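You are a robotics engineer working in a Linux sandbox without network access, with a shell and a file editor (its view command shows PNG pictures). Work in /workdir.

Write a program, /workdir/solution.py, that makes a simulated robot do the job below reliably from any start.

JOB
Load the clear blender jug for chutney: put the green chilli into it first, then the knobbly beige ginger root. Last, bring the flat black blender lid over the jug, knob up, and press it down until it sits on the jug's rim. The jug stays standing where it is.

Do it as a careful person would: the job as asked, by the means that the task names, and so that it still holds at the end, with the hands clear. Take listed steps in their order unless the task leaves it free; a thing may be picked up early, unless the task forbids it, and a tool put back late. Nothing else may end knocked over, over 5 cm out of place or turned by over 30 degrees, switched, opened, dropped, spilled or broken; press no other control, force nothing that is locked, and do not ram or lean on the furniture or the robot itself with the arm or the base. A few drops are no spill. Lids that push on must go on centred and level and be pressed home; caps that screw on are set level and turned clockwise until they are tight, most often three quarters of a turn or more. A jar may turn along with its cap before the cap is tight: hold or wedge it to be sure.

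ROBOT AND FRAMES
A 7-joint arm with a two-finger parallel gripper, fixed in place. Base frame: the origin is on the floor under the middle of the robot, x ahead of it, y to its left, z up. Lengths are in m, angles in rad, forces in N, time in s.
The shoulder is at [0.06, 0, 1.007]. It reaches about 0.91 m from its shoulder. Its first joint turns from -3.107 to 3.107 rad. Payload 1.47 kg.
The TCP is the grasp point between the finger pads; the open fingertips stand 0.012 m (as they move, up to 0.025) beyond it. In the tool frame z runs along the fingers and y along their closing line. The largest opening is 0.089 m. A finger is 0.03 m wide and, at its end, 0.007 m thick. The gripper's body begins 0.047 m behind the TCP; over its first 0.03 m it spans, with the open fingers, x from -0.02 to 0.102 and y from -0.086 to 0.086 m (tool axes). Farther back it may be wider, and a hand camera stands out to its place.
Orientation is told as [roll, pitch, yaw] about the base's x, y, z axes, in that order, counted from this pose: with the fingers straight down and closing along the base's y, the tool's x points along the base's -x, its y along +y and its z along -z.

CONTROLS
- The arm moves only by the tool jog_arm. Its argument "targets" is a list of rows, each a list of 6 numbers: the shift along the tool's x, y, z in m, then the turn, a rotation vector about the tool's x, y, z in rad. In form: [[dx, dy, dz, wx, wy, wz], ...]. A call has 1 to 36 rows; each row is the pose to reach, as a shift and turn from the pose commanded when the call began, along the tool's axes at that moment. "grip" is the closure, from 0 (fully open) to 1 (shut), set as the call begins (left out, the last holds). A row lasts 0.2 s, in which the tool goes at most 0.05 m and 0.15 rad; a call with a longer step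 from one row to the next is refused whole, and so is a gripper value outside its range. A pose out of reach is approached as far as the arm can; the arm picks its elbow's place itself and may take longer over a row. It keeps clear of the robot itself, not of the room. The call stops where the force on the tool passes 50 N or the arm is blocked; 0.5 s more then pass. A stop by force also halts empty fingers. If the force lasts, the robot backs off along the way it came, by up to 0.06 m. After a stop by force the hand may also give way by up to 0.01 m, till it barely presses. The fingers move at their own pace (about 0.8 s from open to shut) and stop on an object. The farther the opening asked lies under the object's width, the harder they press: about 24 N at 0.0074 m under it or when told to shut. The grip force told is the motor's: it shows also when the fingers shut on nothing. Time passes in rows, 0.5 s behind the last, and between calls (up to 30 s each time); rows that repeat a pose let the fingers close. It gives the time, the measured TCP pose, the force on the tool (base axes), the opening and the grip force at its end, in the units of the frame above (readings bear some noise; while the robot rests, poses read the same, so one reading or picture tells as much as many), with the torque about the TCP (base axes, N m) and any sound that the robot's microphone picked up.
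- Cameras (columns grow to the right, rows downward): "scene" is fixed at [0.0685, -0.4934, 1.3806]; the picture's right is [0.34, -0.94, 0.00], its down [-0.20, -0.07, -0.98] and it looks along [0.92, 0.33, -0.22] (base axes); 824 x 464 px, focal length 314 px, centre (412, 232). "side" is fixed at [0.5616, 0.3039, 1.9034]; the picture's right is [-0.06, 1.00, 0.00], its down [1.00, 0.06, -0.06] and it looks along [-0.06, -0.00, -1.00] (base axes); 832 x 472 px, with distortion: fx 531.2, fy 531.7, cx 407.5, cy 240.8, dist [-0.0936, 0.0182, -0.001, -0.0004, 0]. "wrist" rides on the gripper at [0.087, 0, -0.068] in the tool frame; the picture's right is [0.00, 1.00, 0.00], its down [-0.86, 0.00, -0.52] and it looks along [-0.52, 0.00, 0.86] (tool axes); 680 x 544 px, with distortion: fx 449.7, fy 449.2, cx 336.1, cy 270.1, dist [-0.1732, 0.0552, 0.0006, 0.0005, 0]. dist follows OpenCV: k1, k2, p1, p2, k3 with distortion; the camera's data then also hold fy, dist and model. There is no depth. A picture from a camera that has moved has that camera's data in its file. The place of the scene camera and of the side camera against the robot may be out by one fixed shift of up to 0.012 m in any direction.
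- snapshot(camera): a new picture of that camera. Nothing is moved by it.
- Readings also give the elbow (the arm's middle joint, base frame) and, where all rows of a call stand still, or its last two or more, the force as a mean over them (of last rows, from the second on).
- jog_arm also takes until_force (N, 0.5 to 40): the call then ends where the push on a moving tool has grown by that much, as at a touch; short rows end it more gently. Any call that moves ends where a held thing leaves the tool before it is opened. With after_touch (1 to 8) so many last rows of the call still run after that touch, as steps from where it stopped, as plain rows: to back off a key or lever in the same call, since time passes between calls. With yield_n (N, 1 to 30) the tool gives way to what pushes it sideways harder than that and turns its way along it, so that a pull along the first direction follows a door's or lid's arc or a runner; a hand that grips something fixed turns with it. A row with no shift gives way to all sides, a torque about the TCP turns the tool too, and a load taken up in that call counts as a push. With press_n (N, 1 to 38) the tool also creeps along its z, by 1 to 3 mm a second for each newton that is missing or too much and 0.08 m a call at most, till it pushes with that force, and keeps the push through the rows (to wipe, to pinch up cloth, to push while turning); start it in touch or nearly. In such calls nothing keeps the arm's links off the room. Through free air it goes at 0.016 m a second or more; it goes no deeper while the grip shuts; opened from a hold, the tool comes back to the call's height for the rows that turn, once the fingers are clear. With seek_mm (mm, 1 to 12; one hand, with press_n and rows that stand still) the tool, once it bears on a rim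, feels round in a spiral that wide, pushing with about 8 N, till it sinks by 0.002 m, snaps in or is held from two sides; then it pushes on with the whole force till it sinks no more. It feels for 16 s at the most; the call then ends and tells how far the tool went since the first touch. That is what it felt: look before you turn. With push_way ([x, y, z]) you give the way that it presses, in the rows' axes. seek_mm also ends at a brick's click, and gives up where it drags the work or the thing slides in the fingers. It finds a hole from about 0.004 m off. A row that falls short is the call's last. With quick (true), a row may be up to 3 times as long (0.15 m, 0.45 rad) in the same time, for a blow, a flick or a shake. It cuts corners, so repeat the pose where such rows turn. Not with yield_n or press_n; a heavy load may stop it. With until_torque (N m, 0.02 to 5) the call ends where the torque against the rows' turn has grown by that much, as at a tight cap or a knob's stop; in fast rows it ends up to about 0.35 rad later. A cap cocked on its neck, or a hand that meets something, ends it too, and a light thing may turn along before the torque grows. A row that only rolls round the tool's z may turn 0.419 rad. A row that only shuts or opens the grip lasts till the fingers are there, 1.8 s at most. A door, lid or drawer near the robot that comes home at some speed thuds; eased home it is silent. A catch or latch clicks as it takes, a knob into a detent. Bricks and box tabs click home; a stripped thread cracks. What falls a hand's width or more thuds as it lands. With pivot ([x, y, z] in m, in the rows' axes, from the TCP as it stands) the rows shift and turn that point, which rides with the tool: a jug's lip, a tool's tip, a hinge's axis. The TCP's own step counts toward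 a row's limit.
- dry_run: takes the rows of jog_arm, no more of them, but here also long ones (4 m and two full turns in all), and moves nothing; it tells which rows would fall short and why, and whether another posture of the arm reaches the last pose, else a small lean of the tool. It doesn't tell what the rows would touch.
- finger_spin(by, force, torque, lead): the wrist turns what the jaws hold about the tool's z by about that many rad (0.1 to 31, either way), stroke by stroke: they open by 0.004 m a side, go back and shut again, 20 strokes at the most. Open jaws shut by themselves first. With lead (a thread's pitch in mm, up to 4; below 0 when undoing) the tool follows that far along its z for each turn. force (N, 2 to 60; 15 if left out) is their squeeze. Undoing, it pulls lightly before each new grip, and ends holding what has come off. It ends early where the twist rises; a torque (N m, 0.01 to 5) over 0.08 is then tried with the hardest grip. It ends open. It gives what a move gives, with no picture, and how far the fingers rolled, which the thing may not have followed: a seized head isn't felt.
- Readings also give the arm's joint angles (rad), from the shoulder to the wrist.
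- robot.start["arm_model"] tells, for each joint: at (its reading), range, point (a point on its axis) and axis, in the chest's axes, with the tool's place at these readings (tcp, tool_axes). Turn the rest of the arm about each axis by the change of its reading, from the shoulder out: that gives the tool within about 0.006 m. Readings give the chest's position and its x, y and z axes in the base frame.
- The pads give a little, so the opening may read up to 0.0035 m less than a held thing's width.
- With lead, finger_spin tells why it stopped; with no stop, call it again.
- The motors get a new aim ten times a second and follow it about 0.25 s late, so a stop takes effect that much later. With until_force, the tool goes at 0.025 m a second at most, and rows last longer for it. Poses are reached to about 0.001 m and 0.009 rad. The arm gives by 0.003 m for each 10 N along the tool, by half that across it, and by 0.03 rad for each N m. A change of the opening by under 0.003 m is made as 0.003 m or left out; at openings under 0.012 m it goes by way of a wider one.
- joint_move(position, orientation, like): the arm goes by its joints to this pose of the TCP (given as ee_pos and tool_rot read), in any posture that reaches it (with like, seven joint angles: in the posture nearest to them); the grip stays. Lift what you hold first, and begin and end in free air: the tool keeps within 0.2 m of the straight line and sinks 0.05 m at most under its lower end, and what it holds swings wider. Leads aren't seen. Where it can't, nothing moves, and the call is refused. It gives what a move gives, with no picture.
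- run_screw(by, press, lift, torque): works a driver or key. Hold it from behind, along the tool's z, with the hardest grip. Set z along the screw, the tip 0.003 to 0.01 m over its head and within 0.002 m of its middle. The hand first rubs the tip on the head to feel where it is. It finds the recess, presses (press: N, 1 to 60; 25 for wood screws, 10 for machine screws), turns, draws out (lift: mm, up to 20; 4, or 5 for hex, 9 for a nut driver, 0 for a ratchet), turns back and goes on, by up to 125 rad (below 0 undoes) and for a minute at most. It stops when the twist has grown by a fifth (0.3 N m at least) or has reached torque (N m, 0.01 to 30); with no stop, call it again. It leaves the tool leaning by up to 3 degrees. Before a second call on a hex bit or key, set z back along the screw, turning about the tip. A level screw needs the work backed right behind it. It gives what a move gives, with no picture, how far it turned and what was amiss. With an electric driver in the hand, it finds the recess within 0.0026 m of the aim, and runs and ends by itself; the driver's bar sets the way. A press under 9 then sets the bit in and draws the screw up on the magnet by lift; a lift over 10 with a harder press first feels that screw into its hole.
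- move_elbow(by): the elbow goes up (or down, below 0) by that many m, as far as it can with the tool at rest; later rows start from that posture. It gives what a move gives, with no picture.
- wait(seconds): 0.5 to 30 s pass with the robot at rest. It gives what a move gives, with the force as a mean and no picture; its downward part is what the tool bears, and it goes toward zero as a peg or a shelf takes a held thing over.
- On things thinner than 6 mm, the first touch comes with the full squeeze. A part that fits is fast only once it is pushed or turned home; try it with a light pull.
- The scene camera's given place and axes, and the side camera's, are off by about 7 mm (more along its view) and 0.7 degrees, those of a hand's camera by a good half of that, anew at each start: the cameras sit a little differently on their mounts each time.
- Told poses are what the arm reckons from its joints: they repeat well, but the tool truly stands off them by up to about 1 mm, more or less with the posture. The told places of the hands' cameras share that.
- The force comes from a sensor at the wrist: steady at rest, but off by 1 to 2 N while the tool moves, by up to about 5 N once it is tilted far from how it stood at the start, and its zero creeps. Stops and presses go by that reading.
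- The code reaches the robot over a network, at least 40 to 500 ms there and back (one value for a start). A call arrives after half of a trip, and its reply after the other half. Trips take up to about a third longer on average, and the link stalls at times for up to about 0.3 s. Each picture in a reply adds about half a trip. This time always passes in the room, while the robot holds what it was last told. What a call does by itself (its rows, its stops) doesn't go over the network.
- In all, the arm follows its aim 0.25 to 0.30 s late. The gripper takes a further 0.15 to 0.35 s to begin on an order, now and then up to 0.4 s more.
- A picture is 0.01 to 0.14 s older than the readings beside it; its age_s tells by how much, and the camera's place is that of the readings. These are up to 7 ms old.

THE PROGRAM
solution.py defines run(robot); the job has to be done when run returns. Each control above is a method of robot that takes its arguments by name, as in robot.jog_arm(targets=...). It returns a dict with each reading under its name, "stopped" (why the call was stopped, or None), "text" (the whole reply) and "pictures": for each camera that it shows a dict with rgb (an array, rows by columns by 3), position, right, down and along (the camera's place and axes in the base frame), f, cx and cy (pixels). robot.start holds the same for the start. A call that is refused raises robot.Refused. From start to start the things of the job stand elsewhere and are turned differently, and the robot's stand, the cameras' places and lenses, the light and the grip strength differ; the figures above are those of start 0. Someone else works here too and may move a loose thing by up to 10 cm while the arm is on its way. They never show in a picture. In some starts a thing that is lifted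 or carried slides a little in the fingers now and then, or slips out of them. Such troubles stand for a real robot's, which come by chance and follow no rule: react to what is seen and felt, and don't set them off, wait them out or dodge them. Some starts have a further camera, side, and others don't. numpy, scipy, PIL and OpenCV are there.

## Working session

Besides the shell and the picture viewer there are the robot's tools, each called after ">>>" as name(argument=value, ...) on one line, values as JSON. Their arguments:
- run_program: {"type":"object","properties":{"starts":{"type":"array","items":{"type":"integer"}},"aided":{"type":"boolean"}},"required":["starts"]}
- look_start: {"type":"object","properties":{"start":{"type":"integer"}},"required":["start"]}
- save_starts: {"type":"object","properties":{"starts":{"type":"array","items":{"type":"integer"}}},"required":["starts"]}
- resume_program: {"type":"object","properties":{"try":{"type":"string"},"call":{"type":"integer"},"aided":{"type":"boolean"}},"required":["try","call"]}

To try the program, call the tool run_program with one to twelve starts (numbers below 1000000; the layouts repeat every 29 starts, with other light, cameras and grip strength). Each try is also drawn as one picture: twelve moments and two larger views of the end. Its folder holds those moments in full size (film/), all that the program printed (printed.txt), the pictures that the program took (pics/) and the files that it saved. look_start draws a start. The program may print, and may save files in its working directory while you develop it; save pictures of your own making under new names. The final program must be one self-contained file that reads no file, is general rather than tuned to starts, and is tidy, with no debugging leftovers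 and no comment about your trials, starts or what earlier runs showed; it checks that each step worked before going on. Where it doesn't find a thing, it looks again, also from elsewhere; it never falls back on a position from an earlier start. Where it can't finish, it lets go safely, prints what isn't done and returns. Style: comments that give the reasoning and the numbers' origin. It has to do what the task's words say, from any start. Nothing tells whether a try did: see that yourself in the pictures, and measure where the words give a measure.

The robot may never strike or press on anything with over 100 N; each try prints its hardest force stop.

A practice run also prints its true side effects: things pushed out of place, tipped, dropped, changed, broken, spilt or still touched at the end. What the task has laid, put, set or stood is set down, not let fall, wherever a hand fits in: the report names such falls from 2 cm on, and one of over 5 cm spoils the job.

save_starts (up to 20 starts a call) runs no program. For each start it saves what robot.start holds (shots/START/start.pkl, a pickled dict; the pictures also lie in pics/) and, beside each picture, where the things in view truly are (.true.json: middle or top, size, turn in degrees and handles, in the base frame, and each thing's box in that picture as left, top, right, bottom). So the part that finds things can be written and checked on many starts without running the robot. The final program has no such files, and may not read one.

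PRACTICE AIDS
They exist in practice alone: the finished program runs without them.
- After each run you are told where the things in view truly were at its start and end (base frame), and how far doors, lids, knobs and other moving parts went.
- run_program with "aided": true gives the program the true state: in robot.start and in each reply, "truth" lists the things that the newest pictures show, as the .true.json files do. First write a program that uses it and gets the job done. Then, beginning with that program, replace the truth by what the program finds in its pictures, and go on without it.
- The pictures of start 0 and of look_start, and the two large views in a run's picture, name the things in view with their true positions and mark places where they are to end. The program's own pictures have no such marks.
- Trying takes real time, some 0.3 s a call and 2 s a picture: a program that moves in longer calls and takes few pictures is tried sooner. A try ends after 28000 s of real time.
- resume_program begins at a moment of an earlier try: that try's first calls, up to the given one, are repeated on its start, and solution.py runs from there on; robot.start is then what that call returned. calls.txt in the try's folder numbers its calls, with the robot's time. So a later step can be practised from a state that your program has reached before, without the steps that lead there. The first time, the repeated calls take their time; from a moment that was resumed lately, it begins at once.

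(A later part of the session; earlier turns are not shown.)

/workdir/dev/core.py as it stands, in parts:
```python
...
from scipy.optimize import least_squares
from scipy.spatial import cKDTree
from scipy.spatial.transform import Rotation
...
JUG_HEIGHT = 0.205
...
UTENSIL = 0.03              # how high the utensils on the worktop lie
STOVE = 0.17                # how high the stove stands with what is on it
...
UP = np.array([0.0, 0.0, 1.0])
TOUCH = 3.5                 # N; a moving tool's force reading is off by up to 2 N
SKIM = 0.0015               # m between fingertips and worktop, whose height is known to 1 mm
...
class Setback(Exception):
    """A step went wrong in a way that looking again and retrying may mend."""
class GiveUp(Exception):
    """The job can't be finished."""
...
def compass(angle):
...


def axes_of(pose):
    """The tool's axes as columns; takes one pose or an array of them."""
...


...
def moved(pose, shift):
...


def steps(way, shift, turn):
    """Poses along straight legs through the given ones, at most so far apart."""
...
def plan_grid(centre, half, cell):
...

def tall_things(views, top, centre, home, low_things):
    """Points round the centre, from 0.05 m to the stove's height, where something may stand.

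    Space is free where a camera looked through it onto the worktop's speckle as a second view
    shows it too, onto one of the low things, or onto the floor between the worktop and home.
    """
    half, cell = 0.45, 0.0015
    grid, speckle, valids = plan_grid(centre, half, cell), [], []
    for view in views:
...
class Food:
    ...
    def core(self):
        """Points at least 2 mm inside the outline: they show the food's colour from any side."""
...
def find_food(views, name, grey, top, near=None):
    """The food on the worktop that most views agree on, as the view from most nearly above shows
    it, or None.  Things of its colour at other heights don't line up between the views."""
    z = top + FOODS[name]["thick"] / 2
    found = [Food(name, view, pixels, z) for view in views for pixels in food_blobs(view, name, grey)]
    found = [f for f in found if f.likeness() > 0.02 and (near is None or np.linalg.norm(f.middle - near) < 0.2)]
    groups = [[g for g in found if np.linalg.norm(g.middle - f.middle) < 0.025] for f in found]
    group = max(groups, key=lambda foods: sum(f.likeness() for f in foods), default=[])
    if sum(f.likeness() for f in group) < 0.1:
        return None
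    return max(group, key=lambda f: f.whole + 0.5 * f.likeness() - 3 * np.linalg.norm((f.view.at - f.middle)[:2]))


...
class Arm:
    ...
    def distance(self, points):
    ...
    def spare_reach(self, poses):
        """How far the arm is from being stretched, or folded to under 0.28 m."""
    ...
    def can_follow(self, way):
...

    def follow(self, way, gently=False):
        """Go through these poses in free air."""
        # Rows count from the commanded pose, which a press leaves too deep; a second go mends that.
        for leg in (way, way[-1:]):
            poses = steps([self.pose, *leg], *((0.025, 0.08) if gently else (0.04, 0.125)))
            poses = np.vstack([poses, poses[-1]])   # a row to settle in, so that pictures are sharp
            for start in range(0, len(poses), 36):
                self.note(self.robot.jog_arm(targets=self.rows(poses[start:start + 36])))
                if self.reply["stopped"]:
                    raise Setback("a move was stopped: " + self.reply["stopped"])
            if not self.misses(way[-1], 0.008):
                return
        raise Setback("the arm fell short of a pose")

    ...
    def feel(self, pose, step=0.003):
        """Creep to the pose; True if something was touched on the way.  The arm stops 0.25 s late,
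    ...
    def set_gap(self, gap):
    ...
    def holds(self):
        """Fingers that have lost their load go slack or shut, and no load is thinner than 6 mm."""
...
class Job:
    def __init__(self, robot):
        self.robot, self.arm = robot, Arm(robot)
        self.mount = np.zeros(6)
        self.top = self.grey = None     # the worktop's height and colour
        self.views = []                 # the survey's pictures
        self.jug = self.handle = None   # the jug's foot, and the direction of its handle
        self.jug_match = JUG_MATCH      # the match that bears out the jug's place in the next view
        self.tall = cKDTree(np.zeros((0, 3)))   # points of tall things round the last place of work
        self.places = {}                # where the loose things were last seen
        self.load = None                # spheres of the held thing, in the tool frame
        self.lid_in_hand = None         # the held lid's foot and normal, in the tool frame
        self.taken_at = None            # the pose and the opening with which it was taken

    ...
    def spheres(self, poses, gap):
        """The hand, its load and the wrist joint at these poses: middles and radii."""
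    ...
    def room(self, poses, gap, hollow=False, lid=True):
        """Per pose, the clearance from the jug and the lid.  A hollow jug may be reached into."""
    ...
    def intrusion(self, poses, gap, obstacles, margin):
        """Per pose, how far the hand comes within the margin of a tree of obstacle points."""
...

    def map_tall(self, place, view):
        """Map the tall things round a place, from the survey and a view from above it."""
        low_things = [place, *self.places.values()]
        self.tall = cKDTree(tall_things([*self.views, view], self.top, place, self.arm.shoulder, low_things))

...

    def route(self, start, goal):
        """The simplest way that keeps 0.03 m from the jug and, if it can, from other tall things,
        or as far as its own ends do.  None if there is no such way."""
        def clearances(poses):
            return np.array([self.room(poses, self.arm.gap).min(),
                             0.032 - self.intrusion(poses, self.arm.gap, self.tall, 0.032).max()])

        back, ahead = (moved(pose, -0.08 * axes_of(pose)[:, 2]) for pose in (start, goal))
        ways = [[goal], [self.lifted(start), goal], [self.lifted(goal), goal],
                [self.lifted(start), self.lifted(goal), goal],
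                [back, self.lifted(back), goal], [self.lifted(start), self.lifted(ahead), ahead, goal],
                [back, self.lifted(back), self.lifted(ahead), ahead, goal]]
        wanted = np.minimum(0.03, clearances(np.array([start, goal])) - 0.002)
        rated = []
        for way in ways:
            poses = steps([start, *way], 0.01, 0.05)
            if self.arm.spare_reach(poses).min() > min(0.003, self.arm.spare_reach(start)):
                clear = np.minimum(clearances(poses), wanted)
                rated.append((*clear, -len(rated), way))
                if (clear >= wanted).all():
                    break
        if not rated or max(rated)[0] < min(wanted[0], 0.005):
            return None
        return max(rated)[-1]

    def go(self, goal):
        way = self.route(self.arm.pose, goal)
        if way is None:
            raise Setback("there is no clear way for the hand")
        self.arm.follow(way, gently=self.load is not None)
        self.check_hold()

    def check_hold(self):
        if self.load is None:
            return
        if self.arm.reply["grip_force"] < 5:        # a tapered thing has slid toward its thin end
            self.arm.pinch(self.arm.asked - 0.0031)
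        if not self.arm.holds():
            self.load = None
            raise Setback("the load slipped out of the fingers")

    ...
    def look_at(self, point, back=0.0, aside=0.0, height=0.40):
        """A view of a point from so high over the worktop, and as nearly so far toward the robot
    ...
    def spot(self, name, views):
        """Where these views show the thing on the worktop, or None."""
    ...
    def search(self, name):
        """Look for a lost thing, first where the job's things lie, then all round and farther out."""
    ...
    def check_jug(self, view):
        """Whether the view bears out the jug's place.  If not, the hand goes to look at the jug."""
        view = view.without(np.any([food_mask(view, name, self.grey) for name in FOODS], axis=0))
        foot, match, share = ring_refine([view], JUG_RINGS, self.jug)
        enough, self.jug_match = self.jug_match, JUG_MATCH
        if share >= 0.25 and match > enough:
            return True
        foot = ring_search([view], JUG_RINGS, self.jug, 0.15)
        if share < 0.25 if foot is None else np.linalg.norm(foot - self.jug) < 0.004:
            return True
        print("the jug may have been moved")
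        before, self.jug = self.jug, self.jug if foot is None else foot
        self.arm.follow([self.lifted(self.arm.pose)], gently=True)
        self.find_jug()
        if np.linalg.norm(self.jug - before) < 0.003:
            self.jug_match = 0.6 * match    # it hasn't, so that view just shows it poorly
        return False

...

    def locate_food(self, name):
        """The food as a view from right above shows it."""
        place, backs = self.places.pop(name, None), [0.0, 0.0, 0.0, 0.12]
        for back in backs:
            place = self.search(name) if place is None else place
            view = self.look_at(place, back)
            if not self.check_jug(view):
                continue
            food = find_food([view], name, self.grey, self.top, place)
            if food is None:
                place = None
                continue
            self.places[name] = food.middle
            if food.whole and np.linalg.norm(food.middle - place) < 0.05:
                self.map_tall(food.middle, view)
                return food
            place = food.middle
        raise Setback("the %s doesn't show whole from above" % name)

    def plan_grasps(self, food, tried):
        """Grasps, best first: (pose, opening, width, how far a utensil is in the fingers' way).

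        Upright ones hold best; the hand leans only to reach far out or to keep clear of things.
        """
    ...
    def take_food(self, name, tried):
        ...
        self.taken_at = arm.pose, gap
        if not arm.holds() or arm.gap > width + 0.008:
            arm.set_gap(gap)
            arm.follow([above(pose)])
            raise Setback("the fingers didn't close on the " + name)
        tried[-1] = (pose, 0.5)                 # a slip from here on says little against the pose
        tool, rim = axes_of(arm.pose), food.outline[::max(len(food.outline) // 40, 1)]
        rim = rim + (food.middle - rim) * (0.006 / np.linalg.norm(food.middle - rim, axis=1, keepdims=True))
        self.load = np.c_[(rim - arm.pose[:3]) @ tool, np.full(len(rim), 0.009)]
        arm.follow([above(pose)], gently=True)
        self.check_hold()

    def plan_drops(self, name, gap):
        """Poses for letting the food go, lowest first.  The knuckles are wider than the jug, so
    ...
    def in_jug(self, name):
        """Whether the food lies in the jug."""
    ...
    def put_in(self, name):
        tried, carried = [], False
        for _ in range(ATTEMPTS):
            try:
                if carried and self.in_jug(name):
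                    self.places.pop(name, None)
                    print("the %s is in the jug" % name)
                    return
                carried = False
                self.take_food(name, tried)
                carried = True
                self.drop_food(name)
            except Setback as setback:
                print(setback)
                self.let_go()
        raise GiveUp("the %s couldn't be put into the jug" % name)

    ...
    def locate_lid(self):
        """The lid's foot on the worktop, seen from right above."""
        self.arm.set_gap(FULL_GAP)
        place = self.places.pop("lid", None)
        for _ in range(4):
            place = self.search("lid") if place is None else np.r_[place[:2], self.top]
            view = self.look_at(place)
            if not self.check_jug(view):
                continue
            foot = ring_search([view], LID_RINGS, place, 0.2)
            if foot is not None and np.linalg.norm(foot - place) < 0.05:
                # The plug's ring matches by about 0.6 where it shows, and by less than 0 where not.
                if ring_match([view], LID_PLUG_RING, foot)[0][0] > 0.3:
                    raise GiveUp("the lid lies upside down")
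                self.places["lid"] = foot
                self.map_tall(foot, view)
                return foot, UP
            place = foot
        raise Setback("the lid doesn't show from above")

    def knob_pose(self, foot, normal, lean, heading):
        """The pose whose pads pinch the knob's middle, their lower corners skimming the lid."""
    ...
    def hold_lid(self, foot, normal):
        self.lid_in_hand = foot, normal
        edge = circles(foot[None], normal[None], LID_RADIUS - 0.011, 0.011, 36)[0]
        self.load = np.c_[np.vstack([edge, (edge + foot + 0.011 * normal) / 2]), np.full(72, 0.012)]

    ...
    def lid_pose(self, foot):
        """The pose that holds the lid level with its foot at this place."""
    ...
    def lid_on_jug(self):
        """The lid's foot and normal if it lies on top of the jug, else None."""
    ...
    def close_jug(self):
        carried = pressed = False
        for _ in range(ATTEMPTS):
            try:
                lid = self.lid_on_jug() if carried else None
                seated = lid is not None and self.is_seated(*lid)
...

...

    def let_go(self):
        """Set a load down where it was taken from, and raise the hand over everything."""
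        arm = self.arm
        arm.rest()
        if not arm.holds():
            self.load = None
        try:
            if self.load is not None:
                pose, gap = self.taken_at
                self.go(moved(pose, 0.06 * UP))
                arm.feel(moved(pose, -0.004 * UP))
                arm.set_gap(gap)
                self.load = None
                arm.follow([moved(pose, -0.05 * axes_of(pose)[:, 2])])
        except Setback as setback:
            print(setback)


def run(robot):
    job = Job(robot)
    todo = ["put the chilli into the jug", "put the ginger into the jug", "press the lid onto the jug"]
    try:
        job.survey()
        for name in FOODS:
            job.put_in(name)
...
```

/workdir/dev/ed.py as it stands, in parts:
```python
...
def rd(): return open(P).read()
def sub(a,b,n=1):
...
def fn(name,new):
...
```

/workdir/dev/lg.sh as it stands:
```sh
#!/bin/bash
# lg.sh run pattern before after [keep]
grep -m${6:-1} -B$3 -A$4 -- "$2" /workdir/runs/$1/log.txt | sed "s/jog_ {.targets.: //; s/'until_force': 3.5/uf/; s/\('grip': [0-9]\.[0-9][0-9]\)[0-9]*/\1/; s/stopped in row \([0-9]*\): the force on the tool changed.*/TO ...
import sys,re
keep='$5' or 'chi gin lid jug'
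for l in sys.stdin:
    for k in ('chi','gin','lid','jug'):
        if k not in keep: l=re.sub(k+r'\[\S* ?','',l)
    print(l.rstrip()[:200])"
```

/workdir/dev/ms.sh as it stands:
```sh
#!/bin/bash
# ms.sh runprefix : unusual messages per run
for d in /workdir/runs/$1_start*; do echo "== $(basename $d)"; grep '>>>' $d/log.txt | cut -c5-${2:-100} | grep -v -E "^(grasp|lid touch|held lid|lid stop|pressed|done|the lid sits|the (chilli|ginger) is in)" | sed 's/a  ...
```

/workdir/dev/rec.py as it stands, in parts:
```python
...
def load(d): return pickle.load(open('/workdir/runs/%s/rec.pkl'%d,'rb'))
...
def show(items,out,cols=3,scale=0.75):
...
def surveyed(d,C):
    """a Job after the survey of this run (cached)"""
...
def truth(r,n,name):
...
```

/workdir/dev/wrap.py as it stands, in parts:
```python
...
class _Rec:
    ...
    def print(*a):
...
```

View /workdir/v/bare.png

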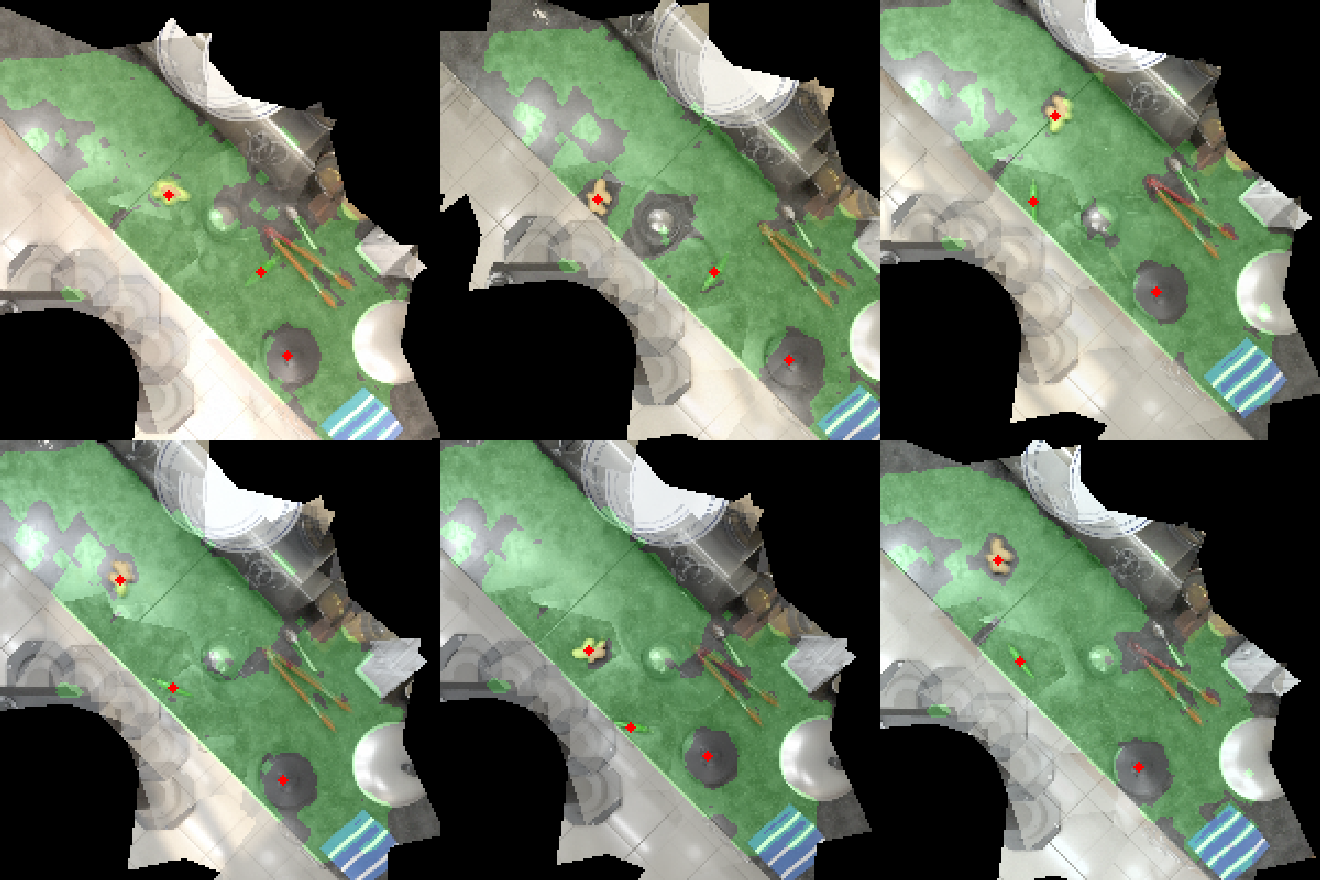

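```bash
cd /workdir && bash dev/ms.sh 023 110 22 | cut -c1-130
```

```text
== 023_start14
PLAN [0.544 0.246 0.808] ([0.544, 0.245, 0.81], 0) 0.225
DROP chilli [ 0.047 -0.179  0.276] 0.185
test drop
PLAN [0.618 0.281 0.808] ([0.623, 0.279, 0.807], 82) 0.225
DROP chilli [ 0.094 -0.153  0.277] 0.18
test drop
PLAN [0.545 0.344 0.808] ([0.548, 0.345, 0.807], 60) 0.133
DROP chilli [ 0.009 -0.065  0.283] 0.066
test drop
PLAN [0.169 0.518 0.813] ([0.169, 0.521, 0.814], 0) 0.321
DROP ginger [-0.258  0.049  0.264] 0.263
test drop
looking for the ginger
looking for the ginger
looking for the ginger
the ginger doesn't show whole from above
looking for the ginger
looking for the ginger
looking for the ginger
looking for the ginger
the ginger doesn't show whole from above
looking for the ginger
== 023_start16
PLAN [0.426 0.215 0.808] ([0.424, 0.215, 0.81], 0) 0.156
DROP chilli [-0.076 -0.072  0.278] 0.105
test drop
PLAN [0.535 0.177 0.808] ([0.535, 0.178, 0.809], 161) 0.148
DROP chilli [-0.01  -0.081  0.278] 0.082
test drop
PLAN [0.528 0.19  0.808] ([0.527, 0.187, 0.807], 82) 0.135
DROP chilli [-0.008 -0.103  0.278] 0.103
test drop
PLAN [0.564 0.222 0.808] ([0.565, 0.223, 0.809], 136) 0.107
looking for the ginger
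PLAN [0.244 0.445 0.814] ([0.241, 0.448, 0.814], 0) 0.317
DROP ginger [-0.138  0.055  0.26 ] 0.149
test drop
PLAN [0.316 0.425 0.814] ([0.318, 0.429, 0.811], 171) 0.244
DROP ginger [-0.125  0.053  0.259] 0.136
test drop
PLAN [0.469 0.36  0.814] ([0.472, 0.364, 0.828], 65) 0.077
no pose for the hand is both clear and within reach
PLAN [0.47  0.359 0.814] ([0.472, 0.364, 0.828], 65) 0.076
no pose for the hand is both clear and within reach
PLAN [0.469 0.36  0.814] ([0.472, 0.364, 0.828], 65) 0.077
== 023_start6
PLAN [0.423 0.19  0.808] ([0.423, 0.19, 0.81], 0) 0.168
row 3: the held thing left the tool
PLAN [0.411 0.177 0.808] ([0.412, 0.177, 0.809], 135) 0.185
row 2: the held thing left the tool
PLAN [0.411 0.177 0.808] ([0.412, 0.177, 0.809], 135) 0.185
row 3: the held thing left the tool
PLAN [0.413 0.18  0.808] ([0.415, 0.18, 0.806], 60) 0.182
DROP chilli [-0.134 -0.098  0.274] 0.166
test drop
looking for the chilli
stopped, because the chilli is nowhere to be seen; not done: put the chilli into the jug, put the ginger i
== 023_start8
PLAN [0.397 0.396 0.809] ([0.395, 0.397, 0.81], 0) 0.18
DROP chilli [-0.078  0.007  0.278] 0.079
test drop
PLAN [0.439 0.37  0.809] ([0.435, 0.37, 0.807], 60) 0.135
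DROP chilli [-0.077  0.     0.28 ] 0.077
test drop
looking for the chilli
looking for the chilli
looking for the chilli
the chilli doesn't show whole from above
looking for the chilli
looking for the chilli
looking for the chilli
looking for the chilli
the chilli doesn't show whole from above
looking for the chilli
looking for the chilli
looking for the chilli
looking for the chilli
the chilli doesn't show whole from above
looking for the chilli
looking for the chilli
```

```bash
cd /workdir && bash dev/lg.sh 023_start8 "looking for the chilli" 6 34 "chi" | cut -c1-150; bash dev/lg.sh 023_start14 "looking for the ginger" 3 18 "gin" | cut -c1-150
```

```text
70 snap   chi[0.528,0.388,0.807]/-140.0/82
71 7} 143.1 [0.5435,0.2166,1.1534] [0.002,0.654,-2.529] F[0.6,0.1,-0.1] gap 0.0889 q[0.6,-0.3,-0.2,2.1,0.1,0.7,-0.3]
72 snap   chi[0.528,0.388,0.807]/-140.0/82
73 1,'grip': 0.0} 144.8 [0.5433,0.217,1.1534] [0.002,0.654,-2.527] F[0.6,0.4,0.0] gap 0.0889 q[0.6,-0.3,-0.2,2.1,0.1,0.7,-0.3]
74 6} 146.8 [0.4063,0.3398,1.101] [-0.004,0.489,-2.37] F[0.6,-0.2,0.3] gap 0.0889 q[0.7,-0.3,0.1,2.2,0.1,0.8,-0.0]
75 snap   chi[0.528,0.388,0.807]/-140.0/82
>>> looking for the chilli
76 2} 148.4 [0.4066,0.3396,1.1012] [-0.005,0.489,-2.372] F[0.6,-0.1,0.0] gap 0.0889 q[0.7,-0.3,0.1,2.2,0.1,0.8,-0.0]
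77 join  150.4 [0.5304,-0.0957,1.2278] [0.001,0.62,2.946] F[0.3,0.0,0.6] gap 0.0889 q[-0.2,-0.4,-0.0,1.9,-0.0,1.0,-0.0]
78 snap   chi[0.528,0.388,0.807]/-140.0/82
79 join  152.9 [0.5304,0.0942,1.2272] [0.004,0.618,-2.944] F[0.5,0.1,0.7] gap 0.0889 q[0.2,-0.4,0.0,1.9,0.0,1.0,-0.0]
80 snap   chi[0.528,0.388,0.807]/-140.0/82
81 join  154.8 [0.4563,0.2704,1.2267] [0.008,0.616,-2.54] F[0.3,0.3,0.2] gap 0.0889 q[0.6,-0.4,0.0,1.9,0.0,1.0,-0.0]
82 snap   chi[0.528,0.388,0.807]/-140.0/82
83 join  157.4 [0.3202,0.4033,1.2266] [-0.004,0.62,-2.143] F[0.3,0.4,0.0] gap 0.0889 q[1.0,-0.4,0.0,1.9,0.0,1.0,-0.0]
84 snap   chi[0.528,0.388,0.807]/-140.0/82
85 join  159.2 [0.1414,0.4724,1.2261] [0.002,0.62,-1.743] F[0.3,0.4,-0.9] gap 0.0889 q[1.4,-0.4,0.0,1.9,0.0,1.0,-0.0]
86 snap   chi[0.528,0.388,0.807]/-140.0/82
87 join  161.8 [-0.0489,0.4672,1.2266] [0.0,0.618,-1.347] F[0.5,0.1,-0.7] gap 0.0889 q[1.7,-0.4,0.0,1.9,0.0,1.0,-0.0]
88 snap   chi[0.528,0.388,0.807]/-140.0/82
89 16} 166.9 [0.489,0.3615,1.0999] [-0.005,0.487,-2.441] F[0.2,0.0,-0.2] gap 0.0889 q[1.2,-0.1,-0.5,1.9,-0.1,0.8,0.0]
90 join  168.6 [0.4891,0.3584,1.1007] [0.003,0.482,-2.447] F[0.8,0.2,-0.4] gap 0.0889 q[0.7,-0.1,-0.0,1.9,-0.0,0.8,0.0]
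91 snap   chi[0.528,0.388,0.807]/-140.0/82
>>> looking for the chilli
92 2} 170.2 [0.4892,0.3583,1.1007] [0.003,0.482,-2.447] F[0.8,0.2,-0.2] gap 0.0889 q[0.7,-0.1,-0.0,1.9,-0.0,0.8,0.0]
93 join  172.9 [0.5307,-0.0945,1.2266] [0.004,0.621,2.945] F[0.6,0.2,0.4] gap 0.0889 q[-0.2,-0.4,-0.0,1.9,-0.0,1.0,0.0]
94 snap   chi[0.528,0.388,0.807]/-140.0/82
95 join  175.5 [0.5304,0.094,1.2272] [-0.004,0.621,-2.944] F[0.7,-0.2,0.4] gap 0.0889 q[0.2,-0.4,0.0,1.9,0.0,1.0,-0.0]
96 snap   chi[0.528,0.388,0.807]/-140.0/82
97 join  177.3 [0.4561,0.2711,1.2268] [0.004,0.621,-2.543] F[1.0,0.8,-0.1] gap 0.0889 q[0.6,-0.4,0.0,1.9,0.0,1.0,-0.0]
98 snap   chi[0.528,0.388,0.807]/-140.0/82
99 join  179.9 [0.3207,0.4028,1.2266] [0.0,0.619,-2.143] F[0.8,0.4,-0.3] gap 0.0889 q[1.0,-0.4,0.0,1.9,0.0,1.0,-0.0]
100 snap   chi[0.528,0.388,0.807]/-140.0/82
101 join  181.7 [0.1411,0.4732,1.227] [0.007,0.616,-1.738] F[-0.1,0.1,-0.5] gap 0.0889 q[1.4,-0.4,0.0,1.9,0.0,1.0,-0.0]
102 snap   chi[0.528,0.388,0.807]/-140.0/82
103 join  183.4 [-0.0485,0.4674,1.2267] [0.0,0.62,-1.339] F[0.4,0.2,-0.3] gap 0.0889 q[1.7,-0.4,0.0,1.9,0.0,1.0,-0.0]
104 snap   chi[0.528,0.388,0.807]/-140.0/82
105 16} 188.7 [0.4889,0.3566,1.1008] [0.005,0.483,-2.451] F[0.6,0.1,-0.2] gap 0.0889 q[1.2,-0.1,-0.5,1.9,-0.1,0.8,0.1]
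106 join  190.3 [0.4896,0.3577,1.1004] [0.005,0.483,-2.451] F[0.6,0.2,-0.4] gap 0.0889 q[0.7,-0.1,-0.0,1.9,-0.0,0.8,0.0]
107 snap   chi[0.528,0.388,0.807]/-140.0/82
>>> looking for the chilli
124 1,'grip': 0.0} 201.4 [0.4863,0.3159,1.1531] [0.0,0.654,-2.313] F[0.0,0.3,0.3] gap 0.0889 q[0.9,-0.3,-0.2,2.1,0.1,0.7,-0.3]
125 11} 204.4 [0.16,0.474,1.0991] [0.002,0.489,-1.779] F[0.0,0.1,0.5] gap 0.0889 q[1.1,-0.4,0.2,2.2,0.1,0.8,-0.1]
126 snap   gin[0.021,0.517,0.014]/-171.0/0
>>> looking for the ginger
127 2} 205.9 [0.1603,0.4738,1.0993] [0.002,0.49,-1.78] F[0.3,0.1,0.3] gap 0.0889 q[1.1,-0.4,0.2,2.2,0.1,0.8,-0.1]
128 join  209.1 [0.5309,-0.0946,1.2265] [0.003,0.618,2.946] F[0.2,0.4,0.1] gap 0.0889 q[-0.2,-0.4,-0.0,1.9,-0.0,1.0,0.0]
129 snap   gin[0.021,0.517,0.014]/-171.0/0
130 join  210.8 [0.5307,0.0965,1.2271] [-0.002,0.621,-2.943] F[0.5,0.2,0.2] gap 0.0889 q[0.2,-0.4,0.0,1.9,0.0,1.0,-0.0]
131 snap   gin[0.021,0.517,0.014]/-171.0/0
132 join  213.2 [0.4566,0.2697,1.2268] [-0.002,0.623,-2.548] F[0.2,0.4,0.3] gap 0.0889 q[0.6,-0.4,-0.0,1.9,-0.0,1.0,0.0]
133 snap   gin[0.021,0.517,0.014]/-171.0/0
134 join  215.5 [0.3201,0.4035,1.2274] [-0.002,0.621,-2.149] F[0.4,0.0,0.1] gap 0.0889 q[1.0,-0.4,0.0,1.9,0.0,1.0,-0.0]
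135 snap   gin[0.021,0.517,0.014]/-171.0/0
136 join  217.0 [0.1414,0.4727,1.2268] [0.005,0.618,-1.737] F[0.0,0.3,0.0] gap 0.0884 q[1.4,-0.4,0.0,1.9,0.0,1.0,-0.0]
137 snap   gin[0.021,0.517,0.014]/-171.0/0
138 join  218.5 [-0.0483,0.4668,1.2273] [0.002,0.619,-1.342] F[0.2,0.3,0.3] gap 0.0889 q[1.7,-0.4,0.0,1.9,0.0,1.0,-0.0]
139 snap   gin[0.021,0.517,0.014]/-171.0/0
140 22} 224.7 [0.7451,0.42,1.0886] [-0.002,0.782,-2.592] F[-0.2,0.2,0.2] gap 0.0889 q[0.9,0.8,-0.6,1.1,0.6,0.7,-0.3]
141 join  226.4 [0.7456,0.4179,1.091] [-0.002,0.784,-2.599] F[0.1,0.0,0.2] gap 0.0889 q[0.5,0.7,0.0,1.1,-0.0,0.6,0.0]
142 snap   gin[0.021,0.517,0.014]/-171.0/0
>>> looking for the ginger
143 2} 227.9 [0.7458,0.4177,1.0906] [-0.002,0.784,-2.599] F[-0.1,0.3,0.2] gap 0.0889 q[0.5,0.7,0.0,1.1,-0.0,0.6,0.0]
```

```bash
cd /workdir/dev && python3 -c "
from rec import *
r=load('023_start8'); print(truth(r,91,'blender jug'))
r2=load('023_start16')
n=[i+1 for i,l in enumerate(r2['log']) if l[0]=='snapshot']; print(n[-5:])
show([(r,70),(r,82),(r,91),('023_start14',142),(r2,n[-1]),(r2,n[-2])],'a.png',3,0.7)"
```

```text
{'name': 'blender jug', 'centre': [0.59, 0.343, 0.903], 'size': [0.19, 0.136, 0.205], 'yaw': -45.0, 'tilt': 0, 'foot_top_z': [0.8, 1.005], 'handles': [[0.649, 0.285, 0.927]]}
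[253, 257, 259, 264, 270]
```

View /workdir/v/a.png

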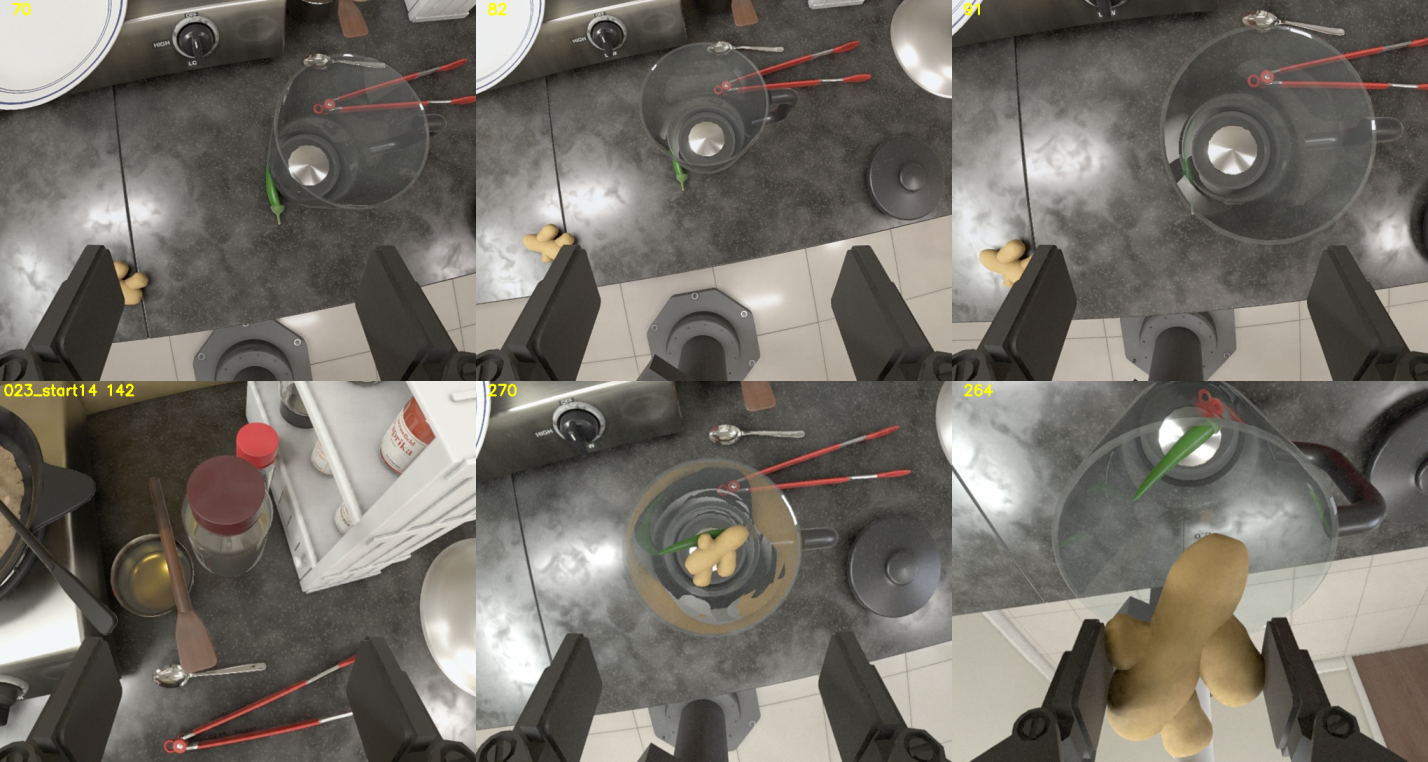

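```bash
cd /workdir/dev && cat > p1.py <<'E'
from ed import *
sub("from scipy.spatial import cKDTree","from scipy.spatial import ConvexHull, cKDTree")
fn("tall_things",'''
def map_worktop(views, top, centre, home, low_things):
    """The worktop's front edge, as lines for inset(), and the points round the centre, from 0.05 m
    to the stove's height, where something may stand.

    Space is free where a camera looked through it onto the worktop's speckle as a second view
    shows it too, onto one of the low things, or onto the floor between the worktop and home.
    """
    half, cell = 0.66, 0.0015
    grid, speckle, valids = plan_grid(centre, half, cell), [], []
    for view in views:
        plan, valid = view.plan(view.log, grid, top)
        fine = cv2.GaussianBlur(plan, (0, 0), 0.7) - cv2.GaussianBlur(plan, (0, 0), 3)
        speckle.append(fine / np.sqrt(cv2.GaussianBlur(fine * fine, (0, 0), 4) + 0.004 ** 2) * valid)
        valids.append(valid[2::4, 2::4])
    grid, cell = grid[2::4, 2::4], 4 * cell
    bare = np.zeros((len(views),) + grid.shape[:2], bool)
    for (i, a), (j, b) in itertools.combinations(enumerate(speckle), 2):
        # Bare worktop correlates by about 0.8, anything else by under 0.4.
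        alike = cv2.GaussianBlur(cv2.resize(a * b, grid.shape[1::-1], interpolation=cv2.INTER_AREA), (0, 0), 1.7)
        bare[[i, j]] |= ndimage.binary_opening(alike > 0.5, iterations=2)
    # Chance likenesses make patches of a few cm^2; those of over 50 cm^2 are worktop.
    patches, _ = ndimage.label(bare.any(0))
    worktop = (patches > 0) & (np.bincount(patches.ravel())[patches] * cell ** 2 > 50e-4)
    if not worktop.any():
        raise Setback("no bare worktop shows in the pictures")
    sides = ConvexHull(grid[worktop]).equations
    edge = sides[sides @ np.r_[home[:2], 1] > 0]
    floor = inset(edge, grid) < 0.02
    known = floor | np.any([np.linalg.norm(grid - p[:2], axis=-1) < 0.085 for p in low_things], 0)
    # Closing the masks by 0.03 m fills the strips that thin utensils leave in them.
    disc = cv2.getStructuringElement(cv2.MORPH_ELLIPSE, (11, 11))
    clear = [cv2.morphologyEx((b | known).astype(np.uint8), cv2.MORPH_CLOSE, disc) * v for b, v in zip(bare, valids)]
    near, points = grid[~floor], []
    for height in np.arange(0.05, STOVE + 0.001, 0.01):
        free = np.zeros(len(near), bool)
        for view, mask in zip(views, clear):
            behind = view.at[:2] + (near - view.at[:2]) / (1 - height / (view.at[2] - top))
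            free |= ndimage.map_coordinates(mask, ((behind - grid[0, 0]) / cell).T[::-1], order=0) > 0
        points.append(np.c_[near[~free], np.full((~free).sum(), top + height)])
    return edge, np.vstack(points)


def inset(edge, points):
    """How far points lie behind the worktop's front edge."""
    return -(points[..., :2] @ edge[:, :2].T + edge[:, 2]).max(-1)
''')
fn("map_tall",'''
    def map_round(self, place, view):
        """Map the worktop between a place and the jug, from the survey and a view from above it."""
        self.edge, tall = map_worktop([*self.views, view], self.top, (place + self.jug) / 2, self.arm.shoulder,
                                      self.places.values())
        self.tall = cKDTree(tall)
''')
sub("self.map_tall(","self.map_round(",2)
sub("""        self.tall = cKDTree(np.zeros((0, 3)))   # points of tall things round the last place of work
""","""        self.edge = None                # the worktop's front edge
        self.tall = cKDTree(np.zeros((0, 3)))   # points of the tall things on the worktop
""")
sub("""        self.load = None                # spheres of the held thing, in the tool frame
""","""        self.load = None                # spheres of the held thing, in the tool frame
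        self.load_name = None
""")
fn("lifted",'''
    def raised(self, pose, height):
        """The pose raised until all of the hand and its load is so high over the worktop."""
        points, radii = self.spheres(pose, self.arm.gap)
        return moved(pose, UP * max(self.top + height - (points[0, :, 2] - radii).min(), 0))

    def lifted(self, pose):
        """The pose raised to pass over the jug, and drawn in as far as the arm's reach asks."""
        pose = self.raised(pose, JUG_HEIGHT + 0.04)
        while self.arm.spare_reach(pose) < 0.006 and self.arm.distance(pose) > 0.55:
            pose = moved(pose, -0.005 * compass(self.arm.bearing(pose)))
        return pose

    def clearances(self, poses):
        """Per pose, the clearance from the jug and the lid, and that from other tall things."""
        return np.array([self.room(poses, self.arm.gap),
                         0.032 - self.intrusion(poses, self.arm.gap, self.tall, 0.032)])
''')
fn("route",'''
    def route(self, start, goal):
        """The simplest way that keeps 0.03 m from the jug and, if it can, from other tall things,
        or as far as its own ends do.  None if there is no such way."""
        back, ahead = (moved(pose, -0.08 * axes_of(pose)[:, 2]) for pose in (start, goal))
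        ways = [[goal], [self.lifted(start), goal], [self.lifted(goal), goal],
                [self.lifted(start), self.lifted(goal), goal],
                [back, self.lifted(back), goal], [self.lifted(start), self.lifted(ahead), ahead, goal],
                [back, self.lifted(back), self.lifted(ahead), ahead, goal]]
        wanted = np.minimum(0.03, self.clearances(np.array([start, goal])).min(1) - 0.002)
        rated = []
        for way in ways:
            poses = steps([start, *way], 0.01, 0.05)
            if self.arm.spare_reach(poses).min() > min(0.003, self.arm.spare_reach(start)):
                clear = np.minimum(self.clearances(poses).min(1), wanted)
                rated.append((*clear, -len(rated), way))
                if (clear >= wanted).all():
                    break
        if not rated or max(rated)[0] < min(wanted[0], 0.005):
            return None
        return max(rated)[-1]

    def hazard(self, way):
        """A measure of the harm if the load fell on this way: over the worktop's edge, where the
        arm can't reach it, or onto the lid.  Things bounce by about a quarter of their fall."""
        poses = steps(way, *ROW)
        margin = inset(self.edge, poses)
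        if "lid" in self.places:
            margin = np.minimum(margin, np.linalg.norm(poses[:, :2] - self.places["lid"][:2], axis=1) - 0.03)
        bounce = 0.01 + 0.22 * (poses[:, 2] - self.top)
        return (0.02 + np.exp(-0.5 * (np.maximum(margin, 0) / bounce) ** 2)).sum()

    def low_route(self, goal):
        """A way for the load that stays just over the utensils till it is beside the jug, and rises
        where a fall would do the least harm.  None if there is no such way."""
        arm = self.arm
        start = self.raised(arm.pose, UTENSIL + 0.022)
        rise = UP * (self.raised(start, JUG_HEIGHT + 0.04)[2] - start[2])
        spots = [self.jug + out * compass(angle) for out in (0.13, 0.16, 0.19, 0.22, 0.25)
                 for angle in np.radians(np.arange(0, 360, 15))]
        lows = np.array([np.r_[spot[:2], start[2:5], heading] for spot in spots for heading in (start[5], goal[5])])
        highs = lows + np.r_[rise, 0, 0, 0]
        usable = (self.clearances(lows).min(0) > 0.025) & (np.minimum(*map(arm.spare_reach, (lows, highs))) > 0.01)
        ways = [[arm.pose, start, low, high, goal] for low, high in zip(lows[usable], highs[usable])]
        direct = self.hazard([arm.pose, moved(start, rise), goal])
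        at_start = self.clearances(np.array([arm.pose, start])).min(1, keepdims=True) - 0.002
        for way in sorted((way for way in ways if self.hazard(way) < direct), key=self.hazard):
            poses = steps(way[:4], 0.015, 0.08)
            # A load taken close to something has to get clear of it as it goes.
            wanted = np.minimum(0.025, at_start + 0.25 * np.linalg.norm(poses[:, :2] - start[:2], axis=1))
            if (self.clearances(poses) >= wanted).all() and arm.spare_reach(poses).min() > 0.003:
                rest = self.route(way[3], goal)
                if rest is not None and arm.can_follow(way[1:4] + rest):
                    return way[1:4] + rest
        return None
''')
fn("go",'''
    def go(self, goal):
        arm = self.arm
        carrying_up = self.load is not None and arm.pose[2] < self.top + JUG_HEIGHT < goal[2]
        way = (carrying_up and self.low_route(goal)) or self.route(arm.pose, goal)
        if way is None:
            raise Setback("there is no clear way for the hand")
        arm.follow(way)
        self.check_hold()
''')
sub("""            self.load = None
            raise Setback("the load slipped out of the fingers")""","""            raise Setback("the %s slipped out of the fingers" % self.load_name)""")
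sub("def follow(self, way, gently=False):","def follow(self, way):")
sub("*((0.025, 0.08) if gently else (0.04, 0.125)))","*ROW)")
s=rd().replace(", gently=True)",")"); open(P,'w').write(s)
sub("""TOUCH = 3.5 ""","""ROW = (0.04, 0.125)         # m and rad per row, a fifth under the robot's limits
TOUCH = 3.5 """)
fn("locate_food",'''
    def locate_food(self, name):
        """The food as a view from above shows it."""
        def eye_for(place, swerve):
            # The jug's wall leans over a food at its foot and hides it; from 0.16 m off its axis it doesn't.
            x, y, _ = place - self.jug
            return place + max(2 * (0.12 - np.hypot(x, y)), 0.1 * abs(swerve)) * compass(np.arctan2(y, x) + swerve)

        place = self.places.pop(name, None)
        for swerve in (0, 0, 0, 0, 0.9, -0.9):
            place = self.search(name) if place is None else place
            eye, bearing = eye_for(place, swerve), self.arm.bearing(place)
            view = self.look_at(place, (place - eye) @ compass(bearing), (eye - place) @ compass(bearing + np.pi / 2))
            if not self.check_jug(view):
                continue
            food = find_food([view], name, self.grey, self.top, place)
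            place = food and food.middle
            if food and food.whole and np.linalg.norm((eye_for(place, swerve) - eye)[:2]) < 0.05:
                self.places[name] = place
                self.map_round(place, view)
                return food
        raise GiveUp("the %s doesn't show whole from above" % name)
''')
fn("let_go",'''
    def let_go(self):
        """Set a load down where it was taken from, or note where it fell."""
        arm = self.arm
        arm.rest()
        if self.load is None:
            return
        try:
            if arm.holds():
                pose, gap = self.taken_at
                self.go(moved(pose, 0.06 * UP))
                arm.feel(moved(pose, -0.004 * UP))
                arm.set_gap(gap)
                arm.follow([moved(pose, -0.05 * axes_of(pose)[:, 2])])
        except Setback as setback:
            print(setback)
            arm.rest()
        if not arm.holds():
            self.load, self.places[self.load_name] = None, np.r_[arm.pose[:2], self.top]

    def near_jug(self, name):
        """Whether the thing left the fingers near enough to the jug to have landed in it or on it."""
        return name not in self.places or np.linalg.norm((self.places[name] - self.jug)[:2]) < 0.15
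''')
sub("""        self.load = np.c_[(rim - arm.pose[:3]) @ tool, np.full(len(rim), 0.009)]
""","""        self.load, self.load_name = np.c_[(rim - arm.pose[:3]) @ tool, np.full(len(rim), 0.009)], name
        del self.places[name]
""")
sub("""        self.lid_in_hand = foot, normal
""","""        self.lid_in_hand, self.load_name = (foot, normal), "lid"
""")
sub("if carried and self.in_jug(name):","if carried and self.near_jug(name) and self.in_jug(name):")
sub("lid = self.lid_on_jug() if carried else None",'lid = self.lid_on_jug() if carried and self.near_jug("lid") else None')
sub("""            self.places.pop("lid", None)
            return None
        self.places["lid"] = foot""","""            return None
        self.places["lid"] = foot""")
E
python3 p1.py && grep -n gently core.py; cat > t10.py <<'E'
from rec import *
import time,sys
C=core(); ims=[]
class Fake:
    Refused=Refused
    def dry_run(s,**k): return {}
for run in sys.argv[1:]:
    r,job=surveyed(run,C); arm=job.arm; arm.robot=Fake(); places=dict(job.places)
    g=C.plan_grid(job.jug,0.55,0.0025); im=np.zeros(g.shape[:2]+(3,),np.float32); w=np.zeros(g.shape[:2],np.float32)
    for v in job.views[:5]:
        p,ok=v.plan(v.rgb,g,job.top); im+=p*ok[...,None]; w+=ok
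    im=np.clip(255*(im/np.maximum(w,1)[...,None]/255)**0.6,0,255).astype(np.uint8)
    px=lambda p:tuple(((p[:2]-g[0,0])/0.0025).astype(int).tolist())
    for name,col in (('chilli',(0,255,0)),('ginger',(255,255,0)),('lid',(0,255,255))):
        if name not in places: continue
        job.load=None; t=time.time(); job.map_round(places[name],job.views[2]); t1=time.time()-t
        if name=='lid':
            pose=job.knob_pose(places[name],C.UP,0.1,arm.bearing(places[name])); arm.pose=pose; arm.gap=0.05
            job.hold_lid((places[name]-pose[:3])@C.axes_of(pose),C.UP@C.axes_of(pose)); del job.places['lid']
            goal=job.lid_pose(job.jug+C.UP*0.211)
        else:
            food=C.find_food(job.views,name,job.grey,job.top); o=job.plan_grasps(food,[])
            if not o: print(run,name,'no grasp'); continue
            pose,gap,width,_=o[0]; arm.gap=width; job.taken_at=pose,gap; rim=food.outline[::5]
            job.load=np.c_[(rim-pose[:3])@C.axes_of(pose),np.full(len(rim),0.009)]; del job.places[name]
            p,h=job.plan_drops(name,min(width+0.016,0.089))[0]; goal=C.moved(p,C.UP*(h-p[2]))
        arm.pose=C.moved(pose,-0.05*C.axes_of(pose)[:,2]); t=time.time(); way=job.low_route(goal); t2=time.time()-t
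        d=job.route(arm.pose,goal)
        print(run,name,'%.1f %.1f'%(t1,t2),'direct %.2f'%job.hazard([arm.pose,*d]),way and 'low %.2f turn %.1f %.1f'%(job.hazard([arm.pose,*way]),way[1][5]-way[0][5],goal[5]-way[1][5]))
        w_=[arm.pose,*(way or d)]
        for a,b in zip(w_,w_[1:]): cv2.line(im,px(a),px(b),col,1)
        if way: cv2.circle(im,px(way[1]),4,col,-1)
    T=job.tall.data; T=T[T[:,2]<job.top+0.055]
    for p in T: 
        u,v=px(p)
        if 0<=u<440 and 0<=v<440: im[v,u]=(255,0,0)
    im[abs(C.inset(job.edge,g))<0.0015]=(255,0,255)
    ims.append(im[::-1])
grid(ims,'a.png',3,1)
E
python3 t10.py 019_start17 019_start19 019_start24 019_start26 018_start10 018_start12
```

```text
019_start17 chilli 1.1 0.2 direct 0.26 None
019_start17 ginger 1.0 0.2 direct 0.50 None
019_start17 lid 1.0 0.2 direct 0.43 low 0.34 turn 0.7 0.0
019_start19 chilli 1.0 0.2 direct 0.36 None
019_start19 ginger 0.9 0.2 direct 0.31 low 0.31 turn 0.0 -0.5
019_start19 lid 1.1 0.5 direct 0.97 low 0.48 turn 0.0 0.9
019_start24 chilli 1.1 0.2 direct 0.42 low 0.41 turn -0.9 0.0
019_start24 ginger 1.1 0.2 direct 0.35 None
019_start24 lid 1.1 0.2 direct 0.35 low 0.28 turn 0.0 0.4
019_start26 chilli 1.0 0.3 direct 0.53 None
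019_start26 ginger 1.2 0.2 direct 0.32 None
019_start26 lid 1.4 0.2 direct 0.82 low 0.34 turn 0.0 0.6
018_start10 chilli 1.3 0.3 direct 1.18 low 0.76 turn 0.0 0.9
018_start10 ginger 1.2 0.2 direct 0.29 None
018_start10 lid 1.4 0.2 direct 0.42 low 0.30 turn 0.0 0.5
018_start12 chilli 1.2 0.2 direct 0.50 NoneTraceback (most recent call last):
  File "/workdir/dev/t10.py", line 29, in <module>
    print(run,name,'%.1f %.1f'%(t1,t2),'direct %.2f'%job.hazard([arm.pose,*d]),way and 'low %.2f turn %.1f %.1f'%(job.hazard([arm.pose,*way]),way[1][5]-way[0][5],goal[5]-way[1][5]))
                                                                ^^^^^^^^^^^^^
TypeError: Value after * must be an iterable, not NoneType
```

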